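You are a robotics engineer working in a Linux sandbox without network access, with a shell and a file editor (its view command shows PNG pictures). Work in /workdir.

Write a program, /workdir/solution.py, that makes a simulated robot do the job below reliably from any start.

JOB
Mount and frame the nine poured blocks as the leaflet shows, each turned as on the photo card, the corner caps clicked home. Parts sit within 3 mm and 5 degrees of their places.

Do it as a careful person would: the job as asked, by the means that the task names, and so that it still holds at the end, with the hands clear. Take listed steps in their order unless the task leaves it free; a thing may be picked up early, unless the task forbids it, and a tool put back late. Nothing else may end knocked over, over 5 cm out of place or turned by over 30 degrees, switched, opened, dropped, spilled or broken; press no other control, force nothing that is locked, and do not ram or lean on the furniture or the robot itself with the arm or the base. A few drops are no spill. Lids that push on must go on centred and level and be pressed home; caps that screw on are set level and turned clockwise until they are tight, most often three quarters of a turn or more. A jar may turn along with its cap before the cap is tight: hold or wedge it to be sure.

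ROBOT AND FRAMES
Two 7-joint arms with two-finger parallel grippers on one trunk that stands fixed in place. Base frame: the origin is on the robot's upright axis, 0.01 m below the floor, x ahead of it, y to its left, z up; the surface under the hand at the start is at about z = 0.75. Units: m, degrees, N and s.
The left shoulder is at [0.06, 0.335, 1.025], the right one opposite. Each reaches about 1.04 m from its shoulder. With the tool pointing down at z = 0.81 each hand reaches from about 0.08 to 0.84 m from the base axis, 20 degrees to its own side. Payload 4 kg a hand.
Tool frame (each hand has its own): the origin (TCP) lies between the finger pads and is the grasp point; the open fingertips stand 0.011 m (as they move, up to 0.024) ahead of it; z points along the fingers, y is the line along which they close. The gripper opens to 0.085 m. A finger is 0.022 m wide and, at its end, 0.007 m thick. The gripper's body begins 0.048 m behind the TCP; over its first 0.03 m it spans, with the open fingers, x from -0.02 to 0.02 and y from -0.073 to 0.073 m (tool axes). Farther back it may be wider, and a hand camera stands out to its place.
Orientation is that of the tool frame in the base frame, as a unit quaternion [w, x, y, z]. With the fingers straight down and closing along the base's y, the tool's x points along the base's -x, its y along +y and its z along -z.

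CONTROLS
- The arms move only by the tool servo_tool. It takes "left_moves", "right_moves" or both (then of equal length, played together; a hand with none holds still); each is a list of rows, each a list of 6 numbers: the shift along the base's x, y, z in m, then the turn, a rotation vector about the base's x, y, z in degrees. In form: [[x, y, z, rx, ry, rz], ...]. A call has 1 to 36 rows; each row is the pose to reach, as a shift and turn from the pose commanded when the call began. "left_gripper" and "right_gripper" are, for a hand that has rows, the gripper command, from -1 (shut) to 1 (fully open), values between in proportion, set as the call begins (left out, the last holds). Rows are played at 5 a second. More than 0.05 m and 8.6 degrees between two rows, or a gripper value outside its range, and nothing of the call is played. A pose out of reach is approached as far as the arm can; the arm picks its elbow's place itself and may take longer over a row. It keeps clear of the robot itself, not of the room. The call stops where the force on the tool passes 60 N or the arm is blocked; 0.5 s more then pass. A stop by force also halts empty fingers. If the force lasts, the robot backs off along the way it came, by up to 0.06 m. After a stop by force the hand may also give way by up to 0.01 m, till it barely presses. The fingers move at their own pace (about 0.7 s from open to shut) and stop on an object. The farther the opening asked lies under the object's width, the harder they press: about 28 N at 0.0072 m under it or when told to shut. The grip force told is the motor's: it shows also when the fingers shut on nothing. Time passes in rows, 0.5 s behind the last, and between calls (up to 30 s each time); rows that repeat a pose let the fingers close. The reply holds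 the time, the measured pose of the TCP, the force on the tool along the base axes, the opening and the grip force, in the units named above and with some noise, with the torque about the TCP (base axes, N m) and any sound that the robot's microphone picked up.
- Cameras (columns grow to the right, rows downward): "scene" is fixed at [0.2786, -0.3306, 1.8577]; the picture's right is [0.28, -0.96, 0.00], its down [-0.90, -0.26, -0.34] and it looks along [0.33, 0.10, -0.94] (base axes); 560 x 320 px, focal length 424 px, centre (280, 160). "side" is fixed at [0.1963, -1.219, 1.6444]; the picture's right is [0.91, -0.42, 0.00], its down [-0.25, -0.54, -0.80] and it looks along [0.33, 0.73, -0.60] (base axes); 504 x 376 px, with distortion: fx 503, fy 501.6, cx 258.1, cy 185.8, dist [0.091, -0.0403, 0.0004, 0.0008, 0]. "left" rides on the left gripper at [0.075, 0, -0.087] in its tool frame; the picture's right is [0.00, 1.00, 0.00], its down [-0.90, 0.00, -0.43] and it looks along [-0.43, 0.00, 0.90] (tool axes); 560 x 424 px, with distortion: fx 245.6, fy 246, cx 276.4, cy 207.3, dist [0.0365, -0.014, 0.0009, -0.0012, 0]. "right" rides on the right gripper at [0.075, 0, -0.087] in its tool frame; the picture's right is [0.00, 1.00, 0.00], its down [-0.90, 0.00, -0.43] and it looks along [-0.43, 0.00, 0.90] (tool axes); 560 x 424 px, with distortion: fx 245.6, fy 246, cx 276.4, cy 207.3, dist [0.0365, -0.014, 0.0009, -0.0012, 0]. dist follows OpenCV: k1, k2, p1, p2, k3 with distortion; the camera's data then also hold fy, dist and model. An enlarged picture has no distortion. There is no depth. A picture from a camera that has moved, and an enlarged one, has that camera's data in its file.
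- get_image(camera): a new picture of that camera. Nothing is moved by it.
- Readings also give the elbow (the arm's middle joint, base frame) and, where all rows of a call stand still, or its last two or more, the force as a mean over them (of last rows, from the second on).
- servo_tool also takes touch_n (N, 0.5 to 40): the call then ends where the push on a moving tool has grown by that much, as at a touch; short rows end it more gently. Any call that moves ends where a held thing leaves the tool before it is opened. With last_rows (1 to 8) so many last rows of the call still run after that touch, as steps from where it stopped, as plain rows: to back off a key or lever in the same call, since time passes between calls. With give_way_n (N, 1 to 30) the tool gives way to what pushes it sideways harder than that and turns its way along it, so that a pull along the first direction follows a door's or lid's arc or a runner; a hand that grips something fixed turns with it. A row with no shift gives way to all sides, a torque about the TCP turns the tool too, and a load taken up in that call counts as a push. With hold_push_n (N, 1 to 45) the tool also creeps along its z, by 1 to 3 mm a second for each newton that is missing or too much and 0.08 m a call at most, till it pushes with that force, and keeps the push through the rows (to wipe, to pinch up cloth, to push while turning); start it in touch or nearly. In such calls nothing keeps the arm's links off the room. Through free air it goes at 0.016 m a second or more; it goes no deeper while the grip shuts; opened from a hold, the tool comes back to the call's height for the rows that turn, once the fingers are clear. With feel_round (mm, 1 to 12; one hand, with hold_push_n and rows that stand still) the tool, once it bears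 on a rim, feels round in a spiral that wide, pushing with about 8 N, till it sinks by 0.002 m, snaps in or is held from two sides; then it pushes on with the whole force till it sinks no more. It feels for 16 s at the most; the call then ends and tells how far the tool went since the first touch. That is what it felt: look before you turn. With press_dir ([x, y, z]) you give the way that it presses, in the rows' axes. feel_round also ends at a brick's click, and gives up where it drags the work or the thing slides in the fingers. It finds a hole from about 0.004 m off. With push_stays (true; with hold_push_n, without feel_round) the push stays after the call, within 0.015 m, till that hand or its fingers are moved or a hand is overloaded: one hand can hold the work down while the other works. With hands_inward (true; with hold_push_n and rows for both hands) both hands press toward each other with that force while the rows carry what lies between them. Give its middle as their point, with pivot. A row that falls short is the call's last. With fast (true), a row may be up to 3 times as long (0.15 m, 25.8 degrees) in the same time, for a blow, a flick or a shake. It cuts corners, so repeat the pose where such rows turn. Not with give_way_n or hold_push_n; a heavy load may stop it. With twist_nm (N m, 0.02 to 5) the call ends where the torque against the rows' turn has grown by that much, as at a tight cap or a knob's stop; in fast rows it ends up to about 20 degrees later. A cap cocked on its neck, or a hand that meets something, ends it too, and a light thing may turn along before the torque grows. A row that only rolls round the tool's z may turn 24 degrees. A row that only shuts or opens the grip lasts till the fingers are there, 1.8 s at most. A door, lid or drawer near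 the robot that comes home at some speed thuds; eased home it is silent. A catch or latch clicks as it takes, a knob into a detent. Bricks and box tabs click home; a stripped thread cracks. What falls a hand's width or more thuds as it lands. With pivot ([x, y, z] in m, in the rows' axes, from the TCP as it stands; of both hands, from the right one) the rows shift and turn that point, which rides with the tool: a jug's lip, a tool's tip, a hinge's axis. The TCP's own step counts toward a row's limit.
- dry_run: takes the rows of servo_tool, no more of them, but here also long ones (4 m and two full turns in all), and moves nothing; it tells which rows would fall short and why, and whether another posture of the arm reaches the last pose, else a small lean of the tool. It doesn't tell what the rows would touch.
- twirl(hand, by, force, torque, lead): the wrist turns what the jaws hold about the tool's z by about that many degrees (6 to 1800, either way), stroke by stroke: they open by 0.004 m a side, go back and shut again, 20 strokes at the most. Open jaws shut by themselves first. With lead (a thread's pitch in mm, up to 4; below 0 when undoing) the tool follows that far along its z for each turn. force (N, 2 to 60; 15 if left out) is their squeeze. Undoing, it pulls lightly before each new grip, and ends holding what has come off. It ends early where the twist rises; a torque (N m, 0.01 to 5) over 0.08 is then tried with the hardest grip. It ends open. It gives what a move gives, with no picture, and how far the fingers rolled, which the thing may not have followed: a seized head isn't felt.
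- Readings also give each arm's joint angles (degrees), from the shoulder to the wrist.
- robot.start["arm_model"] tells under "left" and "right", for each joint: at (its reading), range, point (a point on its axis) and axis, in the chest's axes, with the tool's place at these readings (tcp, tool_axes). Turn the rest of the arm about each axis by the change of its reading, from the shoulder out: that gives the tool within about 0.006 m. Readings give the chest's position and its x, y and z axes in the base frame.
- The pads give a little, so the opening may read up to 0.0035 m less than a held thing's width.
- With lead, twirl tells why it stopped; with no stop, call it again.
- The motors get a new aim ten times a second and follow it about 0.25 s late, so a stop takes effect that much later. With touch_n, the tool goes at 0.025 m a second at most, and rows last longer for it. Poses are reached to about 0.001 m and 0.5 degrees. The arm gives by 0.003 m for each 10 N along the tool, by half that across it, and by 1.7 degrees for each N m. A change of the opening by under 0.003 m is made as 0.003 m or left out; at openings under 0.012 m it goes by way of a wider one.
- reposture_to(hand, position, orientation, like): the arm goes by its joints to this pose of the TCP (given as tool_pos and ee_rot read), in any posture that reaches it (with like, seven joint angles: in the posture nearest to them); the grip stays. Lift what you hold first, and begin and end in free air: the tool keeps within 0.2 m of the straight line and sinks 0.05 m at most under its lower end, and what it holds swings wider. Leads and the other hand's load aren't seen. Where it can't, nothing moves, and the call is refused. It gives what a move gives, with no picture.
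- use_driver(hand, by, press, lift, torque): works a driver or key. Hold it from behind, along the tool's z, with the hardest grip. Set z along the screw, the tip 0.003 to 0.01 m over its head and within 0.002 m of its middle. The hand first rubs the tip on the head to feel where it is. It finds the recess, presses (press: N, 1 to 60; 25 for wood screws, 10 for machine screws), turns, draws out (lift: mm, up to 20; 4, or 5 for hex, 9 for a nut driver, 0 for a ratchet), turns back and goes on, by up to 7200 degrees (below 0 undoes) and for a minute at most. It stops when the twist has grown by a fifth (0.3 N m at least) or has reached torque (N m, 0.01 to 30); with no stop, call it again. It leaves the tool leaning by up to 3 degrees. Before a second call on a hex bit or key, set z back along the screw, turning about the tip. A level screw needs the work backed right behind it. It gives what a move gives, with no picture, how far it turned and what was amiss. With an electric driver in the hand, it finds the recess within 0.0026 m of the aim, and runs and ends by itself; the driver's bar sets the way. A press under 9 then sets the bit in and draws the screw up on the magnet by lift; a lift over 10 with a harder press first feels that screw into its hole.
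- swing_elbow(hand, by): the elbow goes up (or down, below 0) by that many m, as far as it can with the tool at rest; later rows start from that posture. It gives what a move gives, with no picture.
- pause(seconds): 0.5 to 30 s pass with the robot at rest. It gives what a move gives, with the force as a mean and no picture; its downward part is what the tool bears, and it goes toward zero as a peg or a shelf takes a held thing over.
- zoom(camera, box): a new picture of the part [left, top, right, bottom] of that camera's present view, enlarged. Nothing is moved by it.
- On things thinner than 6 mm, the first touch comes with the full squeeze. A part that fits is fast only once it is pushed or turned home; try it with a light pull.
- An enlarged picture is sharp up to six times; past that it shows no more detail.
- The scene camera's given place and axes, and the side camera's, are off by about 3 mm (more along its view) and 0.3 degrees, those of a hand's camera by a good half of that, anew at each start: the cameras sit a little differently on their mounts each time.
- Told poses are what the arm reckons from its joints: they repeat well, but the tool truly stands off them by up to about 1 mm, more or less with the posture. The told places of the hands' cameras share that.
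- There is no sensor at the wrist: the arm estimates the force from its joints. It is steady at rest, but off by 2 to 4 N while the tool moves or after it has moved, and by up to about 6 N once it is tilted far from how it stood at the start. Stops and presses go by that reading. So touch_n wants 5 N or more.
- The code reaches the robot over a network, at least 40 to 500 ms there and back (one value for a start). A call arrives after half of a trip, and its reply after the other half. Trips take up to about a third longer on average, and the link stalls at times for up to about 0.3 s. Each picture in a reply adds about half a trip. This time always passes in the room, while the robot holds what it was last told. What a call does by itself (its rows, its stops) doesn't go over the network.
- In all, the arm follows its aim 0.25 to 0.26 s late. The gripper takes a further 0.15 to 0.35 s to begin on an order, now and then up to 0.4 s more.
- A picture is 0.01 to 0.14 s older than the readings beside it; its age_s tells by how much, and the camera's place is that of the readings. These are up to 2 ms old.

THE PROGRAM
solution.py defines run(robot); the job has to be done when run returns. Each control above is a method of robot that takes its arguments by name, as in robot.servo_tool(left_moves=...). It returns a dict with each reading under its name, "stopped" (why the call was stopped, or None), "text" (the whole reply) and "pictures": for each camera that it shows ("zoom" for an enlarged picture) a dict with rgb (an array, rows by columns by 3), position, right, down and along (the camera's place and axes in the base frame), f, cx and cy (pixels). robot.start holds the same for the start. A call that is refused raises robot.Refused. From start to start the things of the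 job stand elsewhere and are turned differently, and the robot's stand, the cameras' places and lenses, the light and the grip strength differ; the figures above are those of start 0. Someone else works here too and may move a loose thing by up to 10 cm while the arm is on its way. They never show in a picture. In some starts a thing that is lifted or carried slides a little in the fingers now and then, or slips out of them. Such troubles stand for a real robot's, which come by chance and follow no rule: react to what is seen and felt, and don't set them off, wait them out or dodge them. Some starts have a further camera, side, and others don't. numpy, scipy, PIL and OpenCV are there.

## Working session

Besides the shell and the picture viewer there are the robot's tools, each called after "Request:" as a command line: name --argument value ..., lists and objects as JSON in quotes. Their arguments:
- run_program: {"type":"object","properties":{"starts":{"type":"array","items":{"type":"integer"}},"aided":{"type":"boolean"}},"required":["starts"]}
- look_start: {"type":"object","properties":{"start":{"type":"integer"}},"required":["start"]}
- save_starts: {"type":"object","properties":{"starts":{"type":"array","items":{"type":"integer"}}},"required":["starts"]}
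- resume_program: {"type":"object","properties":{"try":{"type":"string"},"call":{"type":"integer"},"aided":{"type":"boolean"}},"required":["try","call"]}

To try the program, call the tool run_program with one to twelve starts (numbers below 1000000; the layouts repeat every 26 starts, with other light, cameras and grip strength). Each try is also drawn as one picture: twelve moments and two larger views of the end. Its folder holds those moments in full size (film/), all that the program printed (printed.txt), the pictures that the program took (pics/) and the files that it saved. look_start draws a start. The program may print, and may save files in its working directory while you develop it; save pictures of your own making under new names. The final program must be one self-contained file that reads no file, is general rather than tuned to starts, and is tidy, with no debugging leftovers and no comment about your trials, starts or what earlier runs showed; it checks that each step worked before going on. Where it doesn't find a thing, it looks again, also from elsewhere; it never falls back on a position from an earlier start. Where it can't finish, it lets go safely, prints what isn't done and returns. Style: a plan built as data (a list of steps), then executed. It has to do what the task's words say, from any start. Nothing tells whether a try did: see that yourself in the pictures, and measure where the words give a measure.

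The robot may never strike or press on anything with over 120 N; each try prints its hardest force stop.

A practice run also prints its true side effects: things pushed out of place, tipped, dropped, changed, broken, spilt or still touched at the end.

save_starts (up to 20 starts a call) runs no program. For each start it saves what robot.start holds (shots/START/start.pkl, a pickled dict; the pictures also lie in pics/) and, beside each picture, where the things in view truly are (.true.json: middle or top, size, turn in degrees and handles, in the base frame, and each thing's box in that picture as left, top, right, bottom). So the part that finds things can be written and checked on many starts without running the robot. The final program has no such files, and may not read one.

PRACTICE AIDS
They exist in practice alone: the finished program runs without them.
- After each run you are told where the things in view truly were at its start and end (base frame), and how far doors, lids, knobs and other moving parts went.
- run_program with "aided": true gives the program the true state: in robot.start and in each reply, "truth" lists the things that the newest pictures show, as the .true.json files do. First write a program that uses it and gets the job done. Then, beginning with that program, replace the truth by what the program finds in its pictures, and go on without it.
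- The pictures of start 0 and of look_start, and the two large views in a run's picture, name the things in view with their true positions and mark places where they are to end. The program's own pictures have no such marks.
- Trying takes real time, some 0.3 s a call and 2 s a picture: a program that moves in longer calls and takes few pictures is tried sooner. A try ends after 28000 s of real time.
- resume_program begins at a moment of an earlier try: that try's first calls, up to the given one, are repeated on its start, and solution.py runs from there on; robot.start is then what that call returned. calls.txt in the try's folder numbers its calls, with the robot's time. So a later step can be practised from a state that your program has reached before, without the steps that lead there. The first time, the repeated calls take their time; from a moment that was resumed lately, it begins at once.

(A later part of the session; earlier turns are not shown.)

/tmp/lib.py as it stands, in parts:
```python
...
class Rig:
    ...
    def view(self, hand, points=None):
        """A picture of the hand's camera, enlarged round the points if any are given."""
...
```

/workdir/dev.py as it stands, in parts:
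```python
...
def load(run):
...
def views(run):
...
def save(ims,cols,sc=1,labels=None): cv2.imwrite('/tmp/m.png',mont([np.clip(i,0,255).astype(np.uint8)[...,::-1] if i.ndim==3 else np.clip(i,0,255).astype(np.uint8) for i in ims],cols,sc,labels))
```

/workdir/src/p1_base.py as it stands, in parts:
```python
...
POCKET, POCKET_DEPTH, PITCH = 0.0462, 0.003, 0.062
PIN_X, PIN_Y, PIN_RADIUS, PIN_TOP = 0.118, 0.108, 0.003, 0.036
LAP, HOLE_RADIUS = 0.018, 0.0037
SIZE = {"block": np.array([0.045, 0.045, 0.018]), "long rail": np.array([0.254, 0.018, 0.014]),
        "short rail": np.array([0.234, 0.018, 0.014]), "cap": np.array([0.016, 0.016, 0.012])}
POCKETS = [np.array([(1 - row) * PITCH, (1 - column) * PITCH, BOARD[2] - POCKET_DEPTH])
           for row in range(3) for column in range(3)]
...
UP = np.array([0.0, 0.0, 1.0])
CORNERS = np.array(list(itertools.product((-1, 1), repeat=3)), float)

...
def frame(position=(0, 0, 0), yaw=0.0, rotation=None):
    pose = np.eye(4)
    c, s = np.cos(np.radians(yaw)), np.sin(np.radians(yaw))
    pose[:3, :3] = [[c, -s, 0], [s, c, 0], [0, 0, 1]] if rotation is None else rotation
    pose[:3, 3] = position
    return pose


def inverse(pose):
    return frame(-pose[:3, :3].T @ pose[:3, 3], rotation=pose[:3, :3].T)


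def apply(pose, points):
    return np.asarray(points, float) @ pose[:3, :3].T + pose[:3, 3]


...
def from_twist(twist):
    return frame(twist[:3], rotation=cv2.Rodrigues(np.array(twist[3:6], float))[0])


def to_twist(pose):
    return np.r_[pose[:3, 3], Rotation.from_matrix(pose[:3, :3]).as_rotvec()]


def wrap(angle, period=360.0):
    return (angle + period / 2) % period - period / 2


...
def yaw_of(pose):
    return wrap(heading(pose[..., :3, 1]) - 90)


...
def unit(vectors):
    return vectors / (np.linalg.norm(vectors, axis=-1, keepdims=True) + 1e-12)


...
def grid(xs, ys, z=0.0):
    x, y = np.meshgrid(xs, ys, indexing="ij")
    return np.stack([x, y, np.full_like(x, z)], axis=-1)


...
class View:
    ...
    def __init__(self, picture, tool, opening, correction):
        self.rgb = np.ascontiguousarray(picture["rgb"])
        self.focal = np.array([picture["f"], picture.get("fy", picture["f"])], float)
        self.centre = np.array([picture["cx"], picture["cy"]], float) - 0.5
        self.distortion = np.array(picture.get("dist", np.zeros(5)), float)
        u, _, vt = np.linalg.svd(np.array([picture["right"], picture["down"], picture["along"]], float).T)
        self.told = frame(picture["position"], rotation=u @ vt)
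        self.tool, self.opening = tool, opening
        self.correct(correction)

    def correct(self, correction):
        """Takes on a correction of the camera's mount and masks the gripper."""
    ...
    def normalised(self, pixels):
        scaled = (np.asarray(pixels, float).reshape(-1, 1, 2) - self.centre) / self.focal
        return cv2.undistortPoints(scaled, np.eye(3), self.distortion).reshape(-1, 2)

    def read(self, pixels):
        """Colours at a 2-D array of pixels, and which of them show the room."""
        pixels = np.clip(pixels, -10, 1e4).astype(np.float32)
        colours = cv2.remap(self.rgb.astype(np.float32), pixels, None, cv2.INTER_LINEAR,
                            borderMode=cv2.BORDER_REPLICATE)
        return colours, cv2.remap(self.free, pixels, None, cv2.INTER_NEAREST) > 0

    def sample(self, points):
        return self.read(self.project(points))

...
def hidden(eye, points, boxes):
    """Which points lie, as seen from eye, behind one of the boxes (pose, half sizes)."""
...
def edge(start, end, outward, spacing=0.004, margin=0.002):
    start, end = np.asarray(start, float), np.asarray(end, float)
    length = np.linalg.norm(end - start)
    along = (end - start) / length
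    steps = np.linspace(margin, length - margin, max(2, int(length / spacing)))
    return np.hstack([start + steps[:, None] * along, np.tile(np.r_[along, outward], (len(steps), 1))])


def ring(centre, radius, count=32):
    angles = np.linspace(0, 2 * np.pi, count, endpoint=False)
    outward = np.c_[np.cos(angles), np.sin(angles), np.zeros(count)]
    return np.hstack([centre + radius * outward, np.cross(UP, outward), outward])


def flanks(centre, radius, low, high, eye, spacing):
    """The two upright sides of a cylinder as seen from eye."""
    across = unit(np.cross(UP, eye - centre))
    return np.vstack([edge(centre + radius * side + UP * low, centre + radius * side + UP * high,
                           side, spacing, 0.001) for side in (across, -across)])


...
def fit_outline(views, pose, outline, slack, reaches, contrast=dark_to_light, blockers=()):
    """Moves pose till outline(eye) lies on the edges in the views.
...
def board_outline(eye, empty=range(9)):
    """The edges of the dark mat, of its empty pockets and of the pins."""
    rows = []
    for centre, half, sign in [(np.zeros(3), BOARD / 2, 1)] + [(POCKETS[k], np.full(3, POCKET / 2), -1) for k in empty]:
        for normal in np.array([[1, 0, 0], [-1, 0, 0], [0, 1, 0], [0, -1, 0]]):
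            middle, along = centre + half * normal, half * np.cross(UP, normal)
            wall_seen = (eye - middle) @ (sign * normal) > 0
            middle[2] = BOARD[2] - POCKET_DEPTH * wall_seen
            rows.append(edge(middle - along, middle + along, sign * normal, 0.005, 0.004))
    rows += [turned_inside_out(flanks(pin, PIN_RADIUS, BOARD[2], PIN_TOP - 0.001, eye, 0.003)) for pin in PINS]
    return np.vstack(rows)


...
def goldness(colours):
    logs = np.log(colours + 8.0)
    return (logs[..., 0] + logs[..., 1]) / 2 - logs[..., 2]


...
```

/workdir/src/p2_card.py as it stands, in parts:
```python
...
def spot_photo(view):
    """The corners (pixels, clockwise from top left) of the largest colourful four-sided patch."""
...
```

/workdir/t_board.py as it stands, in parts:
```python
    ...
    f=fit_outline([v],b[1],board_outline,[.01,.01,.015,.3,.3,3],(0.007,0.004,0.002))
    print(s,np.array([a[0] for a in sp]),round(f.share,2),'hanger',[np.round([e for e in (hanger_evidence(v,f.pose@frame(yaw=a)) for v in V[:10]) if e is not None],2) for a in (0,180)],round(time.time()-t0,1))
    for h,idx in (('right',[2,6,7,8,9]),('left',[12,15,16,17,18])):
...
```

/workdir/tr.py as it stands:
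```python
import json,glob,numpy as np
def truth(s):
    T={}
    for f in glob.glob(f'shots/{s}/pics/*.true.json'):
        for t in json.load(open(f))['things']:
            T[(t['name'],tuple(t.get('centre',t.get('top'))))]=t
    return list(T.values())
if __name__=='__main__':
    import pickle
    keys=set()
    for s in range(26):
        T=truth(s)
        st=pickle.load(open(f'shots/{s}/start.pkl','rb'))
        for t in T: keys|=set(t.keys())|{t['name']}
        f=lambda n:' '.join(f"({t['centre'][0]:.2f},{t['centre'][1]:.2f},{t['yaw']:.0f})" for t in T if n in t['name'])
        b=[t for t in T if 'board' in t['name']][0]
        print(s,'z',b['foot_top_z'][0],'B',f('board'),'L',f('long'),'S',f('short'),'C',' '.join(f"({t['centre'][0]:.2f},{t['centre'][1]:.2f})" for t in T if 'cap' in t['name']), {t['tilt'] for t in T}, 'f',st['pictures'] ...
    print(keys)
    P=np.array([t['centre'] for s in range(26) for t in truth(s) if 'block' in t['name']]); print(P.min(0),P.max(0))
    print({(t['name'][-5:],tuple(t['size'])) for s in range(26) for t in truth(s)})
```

View /tmp/m.png

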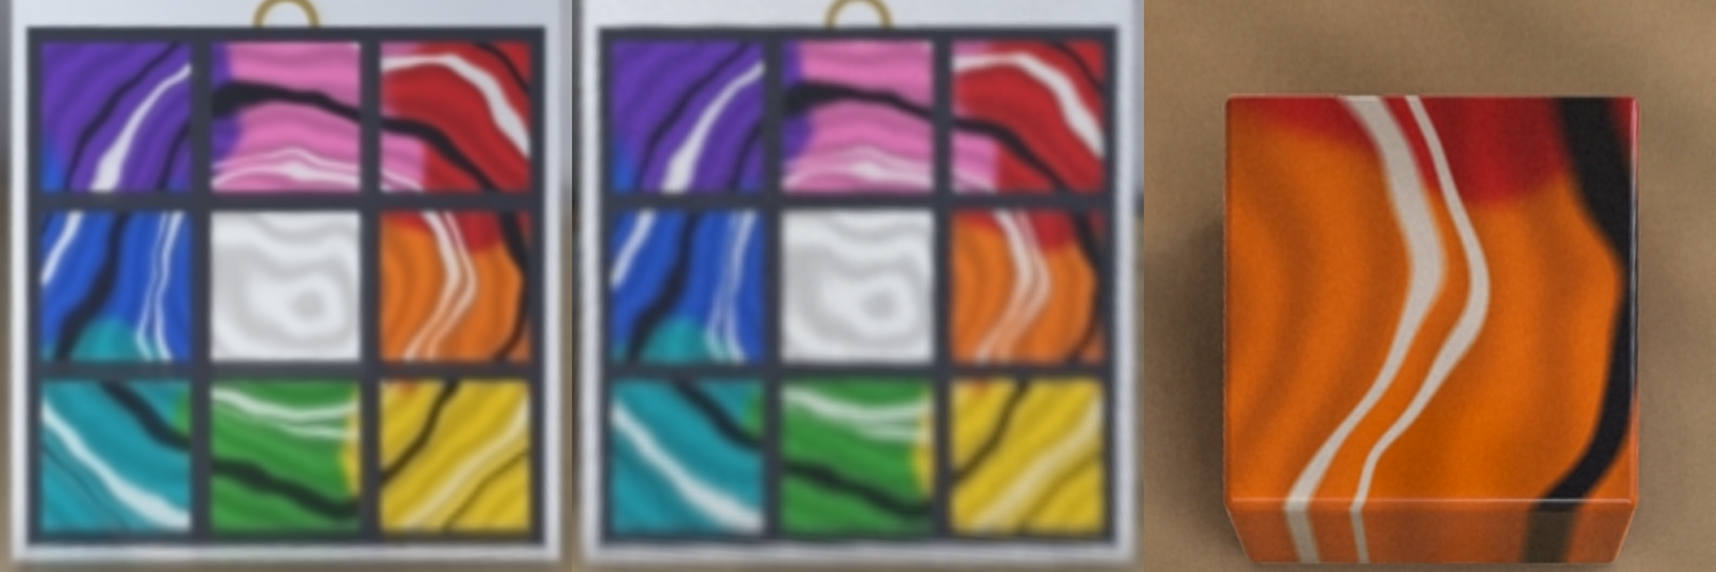

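```bash
cd /workdir; python3 - <<'E'
s=open('src/p1_base.py').read()
s=s.replace('''LAP, HOLE_RADIUS = 0.018, 0.0037
''','''LAP, HOLE_RADIUS, CAP_RIM = 0.018, 0.0037, 0.010
PHOTO, TILE, TILE_PITCH = 0.248, 0.0714, 0.0814
''')
s=s.replace('''CORNERS = np.array''','''SIDEWAYS = np.array([[1.0, 0, 0], [0, 1, 0], [-1, 0, 0], [0, -1, 0]])
CORNERS = np.array''')
s=s.replace("for normal in np.array([[1, 0, 0], [-1, 0, 0], [0, 1, 0], [0, -1, 0]]):","for normal in SIDEWAYS:")
open('src/p1_base.py','w').write(s)
E
cat >> src/p2_card.py <<'E'
def photo_outline(_eye):
    return np.vstack([edge(PHOTO / 2 * (n - np.cross(UP, n)), PHOTO / 2 * (n + np.cross(UP, n)), n) for n in SIDEWAYS])


def locate_photo(view):
    corners = spot_photo(view)
    if corners is None:
        return None
    model = PHOTO / 2 * np.array([[1.0, 1, 0], [1, -1, 0], [-1, -1, 0], [-1, 1, 0]])
    _, turn, place = cv2.solvePnP(model, view.normalised(corners), np.eye(3), None, flags=cv2.SOLVEPNP_IPPE)
    rough = view.pose @ from_twist(np.r_[place.ravel(), turn.ravel()])
    fit = fit_outline([view], rough, photo_outline, [0.03] * 3 + [10] * 3, (0.012, 0.006, 0.003))
    return fit.pose if fit.good() else None


def read_photo(view, photo):
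    """The nine tiles, row by row from the hanger's side; None if the view doesn't show them all."""
    fit = fit_outline([view], photo, photo_outline, [0.01] * 3 + [3] * 3, (0.004, 0.002, 0.001))
    margin = grid(PHOTO / 2 + np.linspace(0.002, 0.006, 5), np.linspace(-0.025, 0.025, 50))
    photo = max((fit.pose @ frame(yaw=yaw) for yaw in (0, 90, 180, 270)),
                key=lambda pose: np.ptp(goldness(view.sample(apply(pose, margin))[0]).mean(0)))
    steps = ((np.arange(90) + 0.5) / 90 - 0.5) * TILE
    samples = [view.sample(apply(photo, grid(steps, steps) + pocket * [1, 1, 0] * TILE_PITCH / PITCH))
               for pocket in POCKETS]
    if not fit.good(0.8) or not all(seen.all() for _, seen in samples):
        return None
    return [colours for colours, _ in samples]


E
cat > src/p2_parts.py <<'E'
# ---------------------------------------------------------------- loose parts

class Overhead:
    """A view laid flat on a level plane, with its colours told relative to the table's."""

    CELL = 0.002

    def __init__(self, view, z, centre=None, radius=0.44):
        centre = view.eye if centre is None else centre
        steps = np.arange(-radius, radius, self.CELL)
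        self.points = grid(centre[0] + steps, centre[1] + steps, z)
        self.colours, self.seen = view.sample(self.points)
        self.light, self.red, self.gold = np.moveaxis(tones(self.colours) - table_tone(view), -1, 0)

    def bare(self):
        return looks_bare(self.light, self.red, self.gold) & self.seen

    def brown(self):
        return (3 * self.red - 2 * self.gold > 0.08) & (self.red > -0.02) & (self.light < -0.1) & self.seen

    def mean_over(self, values, inner, outer):
        """The mean of values over a ring round each cell."""
        count = int(outer / self.CELL) + 1
        distance = np.hypot(*np.mgrid[-count:count + 1, -count:count + 1]) * self.CELL
        return smear(values, (distance >= inner) & (distance <= outer))

    def peaks(self, score, least, spacing):
        top = (score > least) & (score == ndimage.maximum_filter(score, int(2 * spacing / self.CELL) | 1))
        return sorted(zip(*np.nonzero(top)), key=lambda cell: -score[cell])


def smear(values, kernel):
    return cv2.filter2D(np.float32(values), -1, np.float32(kernel / kernel.sum()), borderType=cv2.BORDER_CONSTANT)


def tones(colours):
    """Lightness, redness and goldness on a logarithmic scale."""
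    logs = np.log(colours + 8.0)
    return np.stack([logs[..., 1], logs[..., 0] - logs[..., 1], goldness(colours)], axis=-1)


def table_tone(view):
    """The commonest light, warm colour of a view."""
    values = tones(cv2.blur(view.rgb, (5, 5))[::5, ::5][view.free[::5, ::5] > 0].astype(np.float32))
    values = values[values[:, 0] > np.percentile(values[:, 0], 92) - 0.55]
    trials = values[::len(values) // 150 + 1]
    alike = (abs(values - trials[:, None]) < [0.3, 0.05, 0.08]).all(2)
    return np.median(values[alike[np.argmax(alike.sum(1) * np.clip(trials[:, 2], 0.02, 0.2))]], axis=0)


def looks_bare(light, red, gold):
    return (light > -0.6) & (light < 0.5) & (abs(red) < 0.12) & (gold > -0.14 + 0.2 * np.maximum(light, 0)) & (gold < 0.2)


def contrasts(patches):
    """Colour patches (..., pixels, 3) as unit vectors that don't depend on light and glare."""
    centred = patches - patches.mean(-2, keepdims=True)
    return unit(centred.reshape(*patches.shape[:-2], -1)).astype(np.float32)


def tile_colours(tile, points, blur):
    """What the top of a block shows at points of its own frame."""
    pixel = SIZE["block"][0] / len(tile)
    where = (points[..., 1::-1] / pixel + len(tile) / 2 - 0.5).astype(np.float32)
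    return cv2.remap(cv2.GaussianBlur(tile, (0, 0), blur / pixel), where, None, cv2.INTER_LINEAR,
                     borderMode=cv2.BORDER_REPLICATE)


def spot_blocks(overhead, tiles):
    """(likeness, tile number, pose) wherever the top of a block looks like one of the tiles."""
    rows, columns = np.mgrid[-10:11, -10:11]
    disc = np.hypot(rows, columns) <= 10.5
    offsets = np.c_[rows[disc], columns[disc], np.zeros(disc.sum())] * overhead.CELL
    yaws = np.arange(0, 360, 6)
    turned = np.array([apply(frame(yaw=-yaw), offsets) for yaw in yaws])
    bank = np.vstack([contrasts(tile_colours(tile, turned, 0.0014)) for tile in tiles.values()])
    colours = cv2.GaussianBlur(overhead.colours, (0, 0), 0.5)
    likely = (overhead.mean_over(overhead.bare(), 0, 0.02) < 0.7) & (overhead.mean_over(overhead.seen, 0, 0.021) > 0.98)
    score, choice = np.zeros(likely.shape), np.zeros(likely.shape, int)
    cells = np.argwhere(likely)
    for chunk in np.array_split(cells, len(cells) // 2000 + 1):
        if len(chunk):
            i, j = chunk.T
            patches = colours[np.clip(i[:, None] + rows[disc], 0, len(colours) - 1),
                              np.clip(j[:, None] + columns[disc], 0, len(colours) - 1)]
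            likeness = contrasts(patches) @ bank.T
            score[i, j], choice[i, j] = likeness.max(1), likeness.argmax(1)
    return [(score[cell], list(tiles)[choice[cell] // len(yaws)],
             frame(overhead.points[cell] - UP * SIZE["block"][2], yaws[choice[cell] % len(yaws)]))
            for cell in overhead.peaks(score, 0.55, 0.016)]


def match_block(view, pose, tile, slack):
    """Moves a block's pose till its top lies on its tile's pattern; gives the pose and the likeness."""
    steps = np.linspace(-0.0205, 0.0205, 42)
    points = grid(steps, steps, SIZE["block"][2])
    start, slack = pose, np.r_[slack[:3], np.radians(slack[3:])]
    wanted, likeness = tile_colours(tile, points, 0.0004), 0.0
    for blur in (2.5, 1.0):
        seen = view.sample(apply(pose, points))[1].astype(np.float32)
        if seen.mean() < 0.5:
            return start, 0.0

        def pattern(colours):
            def smooth(width):
                return (cv2.GaussianBlur(colours * seen[..., None], (0, 0), width)
                        / (cv2.GaussianBlur(seen, (0, 0), width)[..., None] + 1e-6))
            return contrasts((smooth(blur) - smooth(9.0))[seen > 0])

        def shown(trial):
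            return pattern(view.sample(apply(trial, points))[0])

        target = pattern(wanted)
        nudges = np.diag([2e-4] * 3 + [1e-2] * 3)
        for _ in range(6):
            now = shown(pose)
            jacobian = np.stack([(shown(pose @ from_twist(n)) - now) / n.sum() for n in nudges], axis=1) / 0.03
            pull = jacobian.T @ (now - target) / 0.03 + to_twist(inverse(start) @ pose) / slack ** 2
            pose = pose @ from_twist(-np.linalg.solve(jacobian.T @ jacobian + np.diag(slack ** -2.0), pull))
        likeness = float(shown(pose) @ target)
    return pose, likeness


def spot_rails(overhead):
    """(score, pose) for each long, narrow brown bar."""
    brown = overhead.brown()
    local = grid(*[np.arange(-72, 73) * overhead.CELL] * 2)
    yaws = np.arange(-90, 90, 2.5)
    score, choice = np.full(brown.shape, -1.0), np.zeros(brown.shape)
    for yaw in yaws:
        x, y, _ = np.moveaxis(abs(apply(frame(yaw=-yaw), local)), -1, 0)
        bar = np.clip((0.14 - x) / 0.035, 0, 1) * np.clip((0.011 - y) / 0.005, 0, 1)
        value = smear(brown, bar) - smear(brown, (x < 0.12) & (abs(y - 0.018) < 0.003))
        choice[value > score] = yaw
        score = np.maximum(score, value)
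    return [(score[cell], frame(overhead.points[cell] - UP * SIZE["long rail"][2] / 2, choice[cell]))
            for cell in overhead.peaks(score, 0.45, 0.014)]


def spot_caps(overhead, on_table):
    """(score, pose) for each small brass spot, with on_table only for those that the bare table surrounds."""
    gold = np.clip(overhead.gold, 0, 0.5) * overhead.seen * (overhead.red < 0.7 * overhead.gold)
    score = overhead.mean_over(gold, 0, 0.008) - 1.5 * overhead.mean_over(gold, 0.013, 0.018)
    if on_table:
        score *= overhead.mean_over(overhead.bare(), 0.013, 0.02) > 0.55
    return [(score[cell], frame(overhead.points[cell] - UP * SIZE["cap"][2] / 2))
            for cell in overhead.peaks(score, 0.13, 0.012)]


def solids(kind):
    """A part as boxes (pose in its frame, half sizes)."""
    half = SIZE[kind] / 2
    if "rail" not in kind:
        return [(frame(UP * half), half)]
    tongue = half[2] * (0.5 if kind == "long rail" else 1.5)
    return [(frame(UP * half), half - [LAP, 0, 0]), (frame(UP * tongue), half * [1, 1, 0.5])]


def part_outline(kind, eye):
    """A part's silhouette as seen from eye (in its own frame), with the holes of a rail."""
    if kind == "cap":
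        radius = SIZE[kind][0] / 2
        foot, rim = ring(np.zeros(3), radius, 48), ring(UP * CAP_RIM, radius, 48)
        wall_seen = ((eye - foot[:, :3]) * foot[:, 6:]).sum(1) > 0
        sides = [flanks(np.zeros(3), radius, 0, CAP_RIM, eye, 0.0015)] if wall_seen.sum() > 18 else []
        return np.vstack([foot[wall_seen != (eye[2] < 0)], rim[wall_seen != (eye[2] > CAP_RIM)], *sides])
    rows = []
    for pose, half in solids(kind):
        normals = [sign * axis for axis in np.eye(3) for sign in (1, -1)]
        facing = [(eye - pose[:3, 3] - half * normal) @ normal > 0 for normal in normals]
        for (a, front), (b, back) in itertools.permutations(zip(normals, facing), 2):
            if front and not back and a @ b == 0:
                middle, along = pose[:3, 3] + half * (a + b), half * np.cross(a, b)
                spacing = 0.004 if np.linalg.norm(along) > 0.05 else 0.0015
                rows.append(edge(middle - along, middle + along, a + b, spacing, 0.0015))
    rows = np.vstack(rows)
    beside = rows[:, :3] + 0.0003 * rows[:, 6:]
    rows = [rows[~hidden(eye, 2 * beside - eye, solids(kind))]]
    if "rail" in kind:
        length, _, height = SIZE[kind]
        top = height / 2 if kind == "long rail" else height
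        holes = np.vstack([ring([end * (length - LAP) / 2, 0, top], HOLE_RADIUS, 16) for end in (1, -1)])
        rows.append(holes[~hidden(eye, holes[:, :3] + 0.0003 * UP, solids(kind))])
    return np.vstack(rows)


def fit_part(views, kind, pose, slack, reaches, blockers=()):
    return fit_outline(views, pose, lambda eye: part_outline(kind, eye), slack, reaches, any_change, blockers)


def rail_ends(view, kind, pose):
    """How well each end of a rail agrees with the view."""
    def end_outline(eye, sign):
        rows = part_outline(kind, eye)
        return rows[(sign * rows[:, 0] > SIZE[kind][0] / 2 - LAP + 0.002) & (abs(rows[:, 3]) < 0.99)]
    return [fit_outline([view], pose, lambda eye: end_outline(eye, sign), [1e-5] * 3 + [1e-3] * 3, (0.002,), any_change)
            for sign in (1, -1)]


def identify_rail(view, pose, slack):
    """(quality, kind, pose) of the rail that lies at about this pose."""
    options = []
    for kind in ("long rail", "short rail"):
        fit = fit_part([view], kind, pose, slack, (0.007, 0.004, 0.002))
        options.append((fit.share * min(end.share for end in rail_ends(view, kind, fit.pose)), kind, fit.pose))
    return max(options, key=lambda option: option[0])


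E
python3 - <<'E'
s=open('/workdir/src/p1_base.py').read()
s=s.replace('''        self.focal = np''','''        self.colours = self.rgb.astype(np.float32)
        self.focal = np''').replace('''cv2.remap(self.rgb.astype(np.float32), pixels, None, cv2.INTER_LINEAR,
                            borderMode=cv2.BORDER_REPLICATE)''','''cv2.remap(self.colours, pixels, None, cv2.INTER_LINEAR, borderMode=cv2.BORDER_REPLICATE)''')
open('/workdir/src/p1_base.py','w').write(s)
s=open('/workdir/t_board.py').read()
s=s.replace("    print(s,np","    f=max((fit_outline([V[7]],f.pose@frame(yaw=a),board_outline,[.01,.01,.015,.3,.3,3],(0.01,0.007,0.004,0.002)) for a in (0,90)),key=lambda f:f.count)\n    print(s,np")
open('/workdir/t_board.py','w').write(s)
E
python3 t_board.py | head -9 | cut -c1-200
cat > t_parts.py <<'E'
from dev import *
import tr,time
cal=pickle.load(open('cal.pkl','rb')); ims=[]
names='purple pink red blue white orange teal green yellow'.split()
ON=[.01,.01,.0005,.2,.2,10]
for s in (0,4,5,7,11,13,15,19,22,23):
    V=views(f'runs/006_start{s}'); T=tr.truth(s)
    for v in V: v.correct(cal[s,v.hand][0])
    z=cal[s,'right'][1][2,3]; t0=time.time()
    P=locate_photo(V[4]); tiles=read_photo(V[4],P)
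    if tiles is None: print('no tiles'); tiles=old
    old=tiles
    good=[];bad=[];rg=[];rb=[];caps=[]
    for k in (0,1,2,3,10,11,12,13):
        v=V[k]
        if k<4:
            for sc,n,p in spot_blocks(Overhead(v,z+.018),dict(enumerate(tiles))):
                if hidden(v.eye,p[None,:3,3],[(P,np.array([.17,.14,.002]))])[0]: continue
                p,l=match_block(v,p,tiles[n],ON); f=fit_part([v],'block',p,ON,(.002,))
                t=[t for t in T if t['name'].startswith(names[n])][0]
                ok=np.linalg.norm(p[:2,3]-t['centre'][:2])<.005 and abs(wrap(yaw_of(p)-90-t['yaw']))<6
                (good if ok else bad).append((round(l,2),round(float(sc),2),round(float(f.share),2),n))
        o=Overhead(v,z+.007)
        for sc,p in spot_rails(o):
            q,kind,p=identify_rail(v,p,ON)
            ok=any(t['name'][:4]==kind[:4] and np.linalg.norm(p[:2,3]-t['centre'][:2])<.004 for t in T)
            (rg if ok else rb).append((round(float(q),2),round(float(sc),2)))
        for sc,p in spot_caps(o,True):
            f=fit_part([v],'cap',p,ON,(.003,.002)); caps.append((*p[:2,3].round(2).tolist(),round(float(sc),2),round(float(f.share),1)))
        if k in (3,13): im=o.colours.copy(); im[o.bare()]=im[o.bare()]*.5+[0,100,0]; im[o.brown()]=(255,0,0); im[~o.seen]=0; ims.append(im[::-1,::-1][40:320])
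    print(s,round(time.time()-t0,1),'blocks',len({g[3] for g in good}),sorted(good)[:3],'BAD',sorted(bad)[-2:],'\n  rails',len(rg),sorted(rg)[:3],'BAD',sorted(rb)[-3:],'\n  caps',list({c[:2]:c for c in sorted(caps,reverse=True)}.values()))
save(ims,5,0.9)
E
python3 t_parts.py
```

```text
0 [0.553 0.211 0.169 0.479] 0.95 hanger [array([0.03, 0.02, 0.02, 0.09, 0.03], dtype=float32), array([0.39, 0.35, 0.45], dtype=float32)] 0.8
   right 0.95 [-0.7  1.6 -0.1 -0.3 -1.1  0.7] B [11.5 -0.8 -0.8] -179.46 rms [0.1  0.06 0.14 0.51]
   left 0.58 [-3.3 -1.5  0.3 -3.1  0.3 -0.7] B [11.9 -0.5 -0.4] -179.37 rms [0.22 0.21 0.16 0.23]
4 [0.154 0.547 0.183 0.656] 0.95 hanger [array([0.3 , 0.24, 0.76, 0.47], dtype=float32), array([0.01, 0.03], dtype=float32)] 0.8
   right 0.93 [-1.3  0.1  1.2 -2.9  0.2 -0.6] B [-11.7  -1.3   1. ] 0.18 rms [0.21 0.3  0.33 0.27]
   left 0.6 [-1.9 -2.6  2.  -1.5 -4.  -1.3] B [-11.5  -1.2   1.8] 0.31 rms [0.31 0.35 0.25 0.24]
5 [0.173 0.388 0.168 0.358] 0.98 hanger [array([0.32, 0.53], dtype=float32), array([0.01, 0.01, 0.21, 0.01], dtype=float32)] 0.8
   right 0.89 [-0.2 -1.1 -2.6  0.5 -1.8  0.1] B [11.7  0.1 -2.8] -0.36 rms [0.22 0.19 0.14 0.7 ]
   left 0.96 [-0.5 -1.  -1.1  0.1 -0.8  2.6] B [11.9 -0.7 -1.2] -0.19 rms [0.08 0.12 0.26 0.09]
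0 21.3 blocks 9 [(0.87, 0.8, 1.0, 4), (0.88, 0.83, 0.74, 4), (0.92, 0.76, 0.87, 8)] BAD [(0.72, 0.79, 0.25, 1), (0.74, 0.79, 0.38, 0)] 
  rails 6 [(0.77, 0.85), (0.79, 0.84), (0.8, 0.9)] BAD [(0.27, 0.49), (0.27, 0.51), (0.41, 0.82)] 
  caps [(0.94, 0.33, 0.17, 0.6), (0.94, 0.32, 0.17, 0.4), (0.77, 0.29, 0.46, 1.0), (0.77, -0.22, 0.19, 0.4), (0.76, -0.13, 0.19, 0.5), (0.76, -0.14, 0.23, 0.8), (0.76, -0.23, 0.17, 0.4), (0.76, -0.26, 0.13, 0.6), (0.74, -0.11, 0.19, 0.4), (0.71, -0.16, 0.2, 0.5), (0.6, 0.2, 0.37, 1.0), (0.57, 0.3, 0.45, 0.9), (0.54, 0.25, 0.46, 1.0), (0.54, 0.24, 0.31, 1.0), (0.45, -0.36, 0.21, 0.7), (0.45, -0.37, 0.16, 0.8), (0.43, -0.37, 0.26, 0.4), (0.43, -0.38, 0.16, 0.4), (0.41, -0.34, 0.31, 0.8), (0.4, -0.16, 0.15, 0.6), (0.39, -0.16, 0.14, 0.3), (0.39, -0.18, 0.15, 0.5)]
no tiles
4 27.5 blocks 9 [(0.85, 0.82, 0.63, 4), (0.89, 0.83, 0.79, 4), (0.91, 0.77, 0.75, 8)] BAD [(0.75, 0.79, 0.06, 1), (0.76, 0.81, 0.23, 0)] 
  rails 4 [(0.68, 0.94), (0.8, 0.85), (0.95, 0.93)] BAD [(0.42, 0.5), (0.42, 0.53), (0.42, 0.85)] 
  caps [(0.88, 0.48, 0.16, 0.5), (0.87, 0.47, 0.17, 0.5), (0.77, -0.03, 0.14, 0.3), (0.77, -0.04, 0.15, 0.8), (0.62, 0.46, 0.25, 1.0), (0.62, -0.21, 0.27, 0.5), (0.61, -0.21, 0.14, 0.7), (0.59, -0.2, 0.22, 0.6), (0.55, -0.23, 0.16, 0.4), (0.55, -0.24, 0.18, 0.4), (0.54, 0.13, 0.42, 1.0), (0.54, -0.2, 0.2, 0.5), (0.54, -0.21, 0.14, 0.6), (0.53, -0.2, 0.17, 0.7), (0.51, 0.37, 0.45, 1.0), (0.51, 0.36, 0.45, 0.9), (0.51, -0.21, 0.14, 0.4), (0.51, -0.25, 0.17, 0.6), (0.47, 0.12, 0.42, 1.0)]
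5 25.0 blocks 9 [(0.89, 0.77, 0.84, 8), (0.95, 0.85, 0.85, 4), (0.96, 0.62, 0.75, 1)] BAD [(0.74, 0.73, 0.03, 1), (0.82, 0.68, 0.18, 1)] 
  rails 7 [(0.72, 0.95), (0.83, 0.8), (0.83, 0.95)] BAD [(0.46, 0.5), (0.46, 0.5), (0.46, 0.5)] 
  caps [(0.95, 0.36, 0.42, 1.0), (0.94, 0.47, 0.16, 0.5), (0.94, 0.46, 0.17, 0.4), (0.94, 0.36, 0.42, 1.0), (0.73, 0.24, 0.42, 1.0), (0.71, -0.17, 0.14, 0.6), (0.71, -0.18, 0.19, 0.6), (0.69, -0.18, 0.2, 0.8), (0.65, 0.25, 0.39, 1.0), (0.54, -0.19, 0.25, 0.4), (0.54, -0.2, 0.17, 0.7), (0.54, -0.21, 0.13, 0.7), (0.53, -0.17, 0.22, 0.3), (0.53, -0.18, 0.15, 0.7), (0.53, -0.21, 0.19, 0.6), (0.52, -0.17, 0.18, 0.6), (0.51, 0.25, 0.43, 1.0), (0.51, 0.24, 0.44, 1.0), (0.51, -0.22, 0.22, 0.5), (0.51, -0.23, 0.23, 0.3), (0.49, -0.19, 0.14, 0.4), (0.49, -0.2, 0.19, 0.4), (0.48, -0.35, 0.16, 0.6), (0.46, -0.4, 0.18, 0.6), (0.45, -0.36, 0.2, 0.7), (0.43, 0.03, 0.14, 0.5)]
7 23.4 blocks 9 [(0.87, 0.86, 0.77, 8), (0.98, 0.94, 0.71, 4), (0.98, 0.94, 0.75, 8)] BAD [(0.75, 0.81, 0.23, 1), (0.78, 0.8, 0.11, 1)] 
  rails 7 [(0.78, 0.93), (0.79, 0.92), (0.86, 0.94)] BAD [(0.09, 0.66), (0.19, 0.81), (0.21, 0.67)] 
  caps [(0.9, 0.36, 0.17, 0.3), (0.85, 0.2, 0.39, 1.0), (0.79, -0.47, 0.21, 0.7), (0.78, -0.11, 0.15, 0.6), (0.78, -0.13, 0.15, 0.5), (0.77, -0.11, 0.15, 0.3), (0.75, 0.22, 0.43, 1.0), (0.75, 0.21, 0.37, 1.0), (0.71, 0.21, 0.39, 1.0), (0.69, 0.35, 0.42, 1.0), (0.68, -0.35, 0.26, 0.7), (0.66, -0.38, 0.17, 0.4), (0.63, -0.35, 0.13, 0.6), (0.62, -0.35, 0.21, 0.7), (0.56, 0.35, 0.16, 0.5), (0.55, 0.5, 0.49, 0.9), (0.44, -0.45, 0.18, 0.4), (0.43, -0.45, 0.22, 0.6), (0.42, -0.4, 0.2, 0.4), (0.41, -0.42, 0.14, 0.7)]
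11 28.5 blocks 9 [(0.88, 0.73, 0.8, 6), (0.93, 0.91, 0.77, 7), (0.94, 0.83, 0.79, 2)] BAD [(0.75, 0.73, 0.1, 1), (0.75, 0.78, 0.02, 1)] 
  rails 4 [(0.84, 0.94), (0.84, 0.95), (0.88, 0.96)] BAD [(0.5, 0.5), (0.5, 0.5), (0.57, 0.71)] 
  caps [(0.87, 0.64, 0.18, 0.4), (0.8, 0.1, 0.16, 0.6), (0.79, 0.11, 0.14, 0.3), (0.79, 0.09, 0.16, 0.4), (0.74, -0.11, 0.26, 0.6), (0.74, -0.12, 0.22, 0.6), (0.72, -0.12, 0.2, 0.7), (0.69, 0.54, 0.44, 1.0), (0.59, -0.15, 0.14, 0.5), (0.59, -0.16, 0.14, 0.5), (0.58, -0.12, 0.22, 0.8), (0.58, -0.15, 0.21, 0.5), (0.57, -0.11, 0.26, 0.6), (0.57, -0.12, 0.16, 0.4), (0.56, -0.16, 0.18, 0.6), (0.56, -0.17, 0.16, 0.5), (0.55, -0.17, 0.17, 0.3), (0.54, -0.13, 0.18, 0.7), (0.54, -0.14, 0.18, 0.7), (0.53, 0.5, 0.44, 0.6), (0.52, 0.34, 0.45, 0.9), (0.47, 0.49, 0.43, 1.0), (0.47, 0.48, 0.42, 0.6)]
13 26.8 blocks 9 [(0.88, 0.86, 0.91, 6), (0.89, 0.77, 0.79, 5), (0.93, 0.87, 0.85, 7)] BAD [(0.76, 0.77, 0.15, 0), (0.77, 0.81, 0.16, 0)] 
  rails 10 [(0.77, 0.97), (0.79, 0.92), (0.87, 0.96)] BAD [(0.35, 0.5), (0.4, 0.53), (0.43, 0.47)] 
  caps [(0.99, 0.44, 0.18, 0.4), (0.99, 0.43, 0.19, 0.3), (0.85, -0.04, 0.16, 0.4), (0.85, -0.05, 0.17, 0.4), (0.78, 0.29, 0.43, 1.0), (0.78, 0.28, 0.4, 0.8), (0.74, 0.43, 0.44, 1.0), (0.74, 0.34, 0.45, 1.0), (0.73, 0.42, 0.43, 1.0), (0.73, -0.52, 0.16, 0.4), (0.7, -0.51, 0.16, 0.8), (0.66, -0.24, 0.17, 0.6), (0.65, 0.46, 0.22, 0.2), (0.63, -0.23, 0.18, 0.5), (0.62, -0.26, 0.15, 0.6), (0.51, 0.18, 0.44, 0.9), (0.5, 0.18, 0.46, 1.0), (0.49, -0.24, 0.16, 0.5), (0.49, -0.25, 0.25, 0.7)]
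15 25.5 blocks 9 [(0.86, 0.75, 0.7, 3), (0.89, 0.71, 0.53, 2), (0.95, 0.79, 0.79, 4)] BAD [(0.77, 0.84, 0.23, 1), (0.79, 0.84, 0.19, 0)] 
  rails 5 [(0.79, 0.93), (0.79, 0.93), (0.8, 0.9)] BAD [(0.31, 0.9), (0.38, 0.94), (0.39, 0.53)] 
  caps [(0.79, 0.18, 0.39, 1.0), (0.78, -0.11, 0.13, 0.6), (0.74, 0.1, 0.4, 1.0), (0.74, -0.33, 0.18, 0.4), (0.74, -0.34, 0.14, 0.6), (0.67, 0.53, 0.13, 0.7), (0.66, 0.29, 0.41, 1.0), (0.66, 0.28, 0.37, 0.4), (0.65, 0.29, 0.24, 0.5), (0.63, 0.54, 0.4, 0.8), (0.59, -0.41, 0.15, 0.5), (0.58, -0.4, 0.17, 0.6), (0.57, -0.37, 0.16, 0.5), (0.56, 0.32, 0.42, 1.0), (0.56, 0.31, 0.42, 0.9), (0.56, -0.42, 0.17, 0.6), (0.56, -0.43, 0.15, 0.5), (0.55, -0.43, 0.14, 0.4), (0.54, -0.39, 0.22, 0.6), (0.4, -0.36, 0.23, 0.4), (0.38, -0.36, 0.27, 0.4), (0.37, -0.36, 0.16, 0.7), (0.37, -0.4, 0.2, 0.6)]
19 22.5 blocks 9 [(0.89, 0.81, 0.7, 8), (0.96, 0.79, 0.8, 4), (0.97, 0.78, 0.89, 4)] BAD [(0.76, 0.77, 0.34, 1), (0.77, 0.78, 0.35, 1)] 
  rails 9 [(0.68, 0.97), (0.76, 0.9), (0.83, 0.92)] BAD [(0.21, 0.61), (0.22, 0.5), (0.23, 0.5)] 
  caps [(0.82, -0.15, 0.16, 0.8), (0.81, 0.01, 0.45, 0.9), (0.81, -0.14, 0.18, 0.5), (0.81, -0.16, 0.18, 0.7), (0.8, 0.02, 0.44, 0.6), (0.79, 0.34, 0.45, 1.0), (0.73, 0.5, 0.43, 0.8), (0.71, 0.2, 0.46, 1.0), (0.71, 0.19, 0.46, 1.0), (0.71, -0.34, 0.21, 0.6), (0.7, 0.19, 0.47, 1.0), (0.55, 0.19, 0.45, 1.0), (0.52, -0.5, 0.17, 0.6), (0.52, -0.51, 0.14, 0.6), (0.51, -0.37, 0.18, 0.6), (0.51, -0.38, 0.14, 0.5), (0.49, -0.52, 0.17, 0.7), (0.48, -0.34, 0.26, 0.5), (0.48, -0.37, 0.31, 0.6)]
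no tiles
22 23.0 blocks 9 [(0.89, 0.8, 0.82, 1), (0.94, 0.65, 0.74, 3), (0.95, 0.86, 0.87, 2)] BAD [(0.76, 0.78, 0.2, 1), (0.76, 0.79, 0.23, 1)] 
  rails 9 [(0.78, 0.94), (0.79, 0.95), (0.87, 0.87)] BAD [(0.19, 0.47), (0.2, 0.5), (0.24, 0.5)] 
  caps [(1.0, 0.26, 0.14, 0.2), (0.91, 0.13, 0.41, 1.0), (0.8, -0.22, 0.15, 0.6), (0.79, -0.2, 0.16, 0.6), (0.79, -0.22, 0.15, 0.7), (0.75, -0.38, 0.16, 0.5), (0.71, -0.37, 0.15, 0.8), (0.68, 0.12, 0.41, 1.0), (0.6, -0.41, 0.29, 0.5), (0.6, -0.42, 0.31, 0.6), (0.57, -0.42, 0.25, 0.7), (0.56, -0.39, 0.18, 0.6), (0.56, -0.42, 0.19, 0.5), (0.52, 0.22, 0.44, 1.0), (0.51, 0.22, 0.41, 1.0), (0.51, -0.03, 0.42, 0.9), (0.51, -0.04, 0.38, 0.3), (0.51, -0.58, 0.14, 0.7)]
23 26.6 blocks 9 [(0.89, 0.64, 1.0, 4), (0.89, 0.9, 0.8, 3), (0.92, 0.78, 0.87, 3)] BAD [(0.72, 0.82, 0.23, 0), (0.73, 0.82, 0.22, 0)] 
  rails 3 [(0.69, 0.91), (0.98, 0.78), (1.0, 0.81)] BAD [(0.29, 0.48), (0.34, 0.92), (0.42, 0.7)] 
  caps [(0.99, -0.16, 0.18, 0.6), (0.88, 0.57, 0.17, 0.3), (0.78, 0.34, 0.43, 1.0), (0.76, 0.46, 0.41, 1.0), (0.76, 0.08, 0.17, 0.7), (0.76, 0.06, 0.14, 0.6), (0.7, -0.42, 0.14, 0.6), (0.7, -0.43, 0.18, 0.7), (0.69, 0.39, 0.43, 1.0), (0.69, -0.39, 0.24, 0.7), (0.66, -0.44, 0.21, 0.8), (0.65, -0.4, 0.15, 0.6), (0.62, -0.24, 0.14, 0.4), (0.61, -0.2, 0.26, 0.6), (0.6, -0.2, 0.31, 0.6), (0.59, -0.25, 0.22, 0.7), (0.59, -0.26, 0.16, 0.5), (0.53, -0.33, 0.15, 0.7), (0.52, -0.35, 0.19, 0.6), (0.47, 0.33, 0.41, 1.0), (0.36, -0.13, 0.2, 0.6)]
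```

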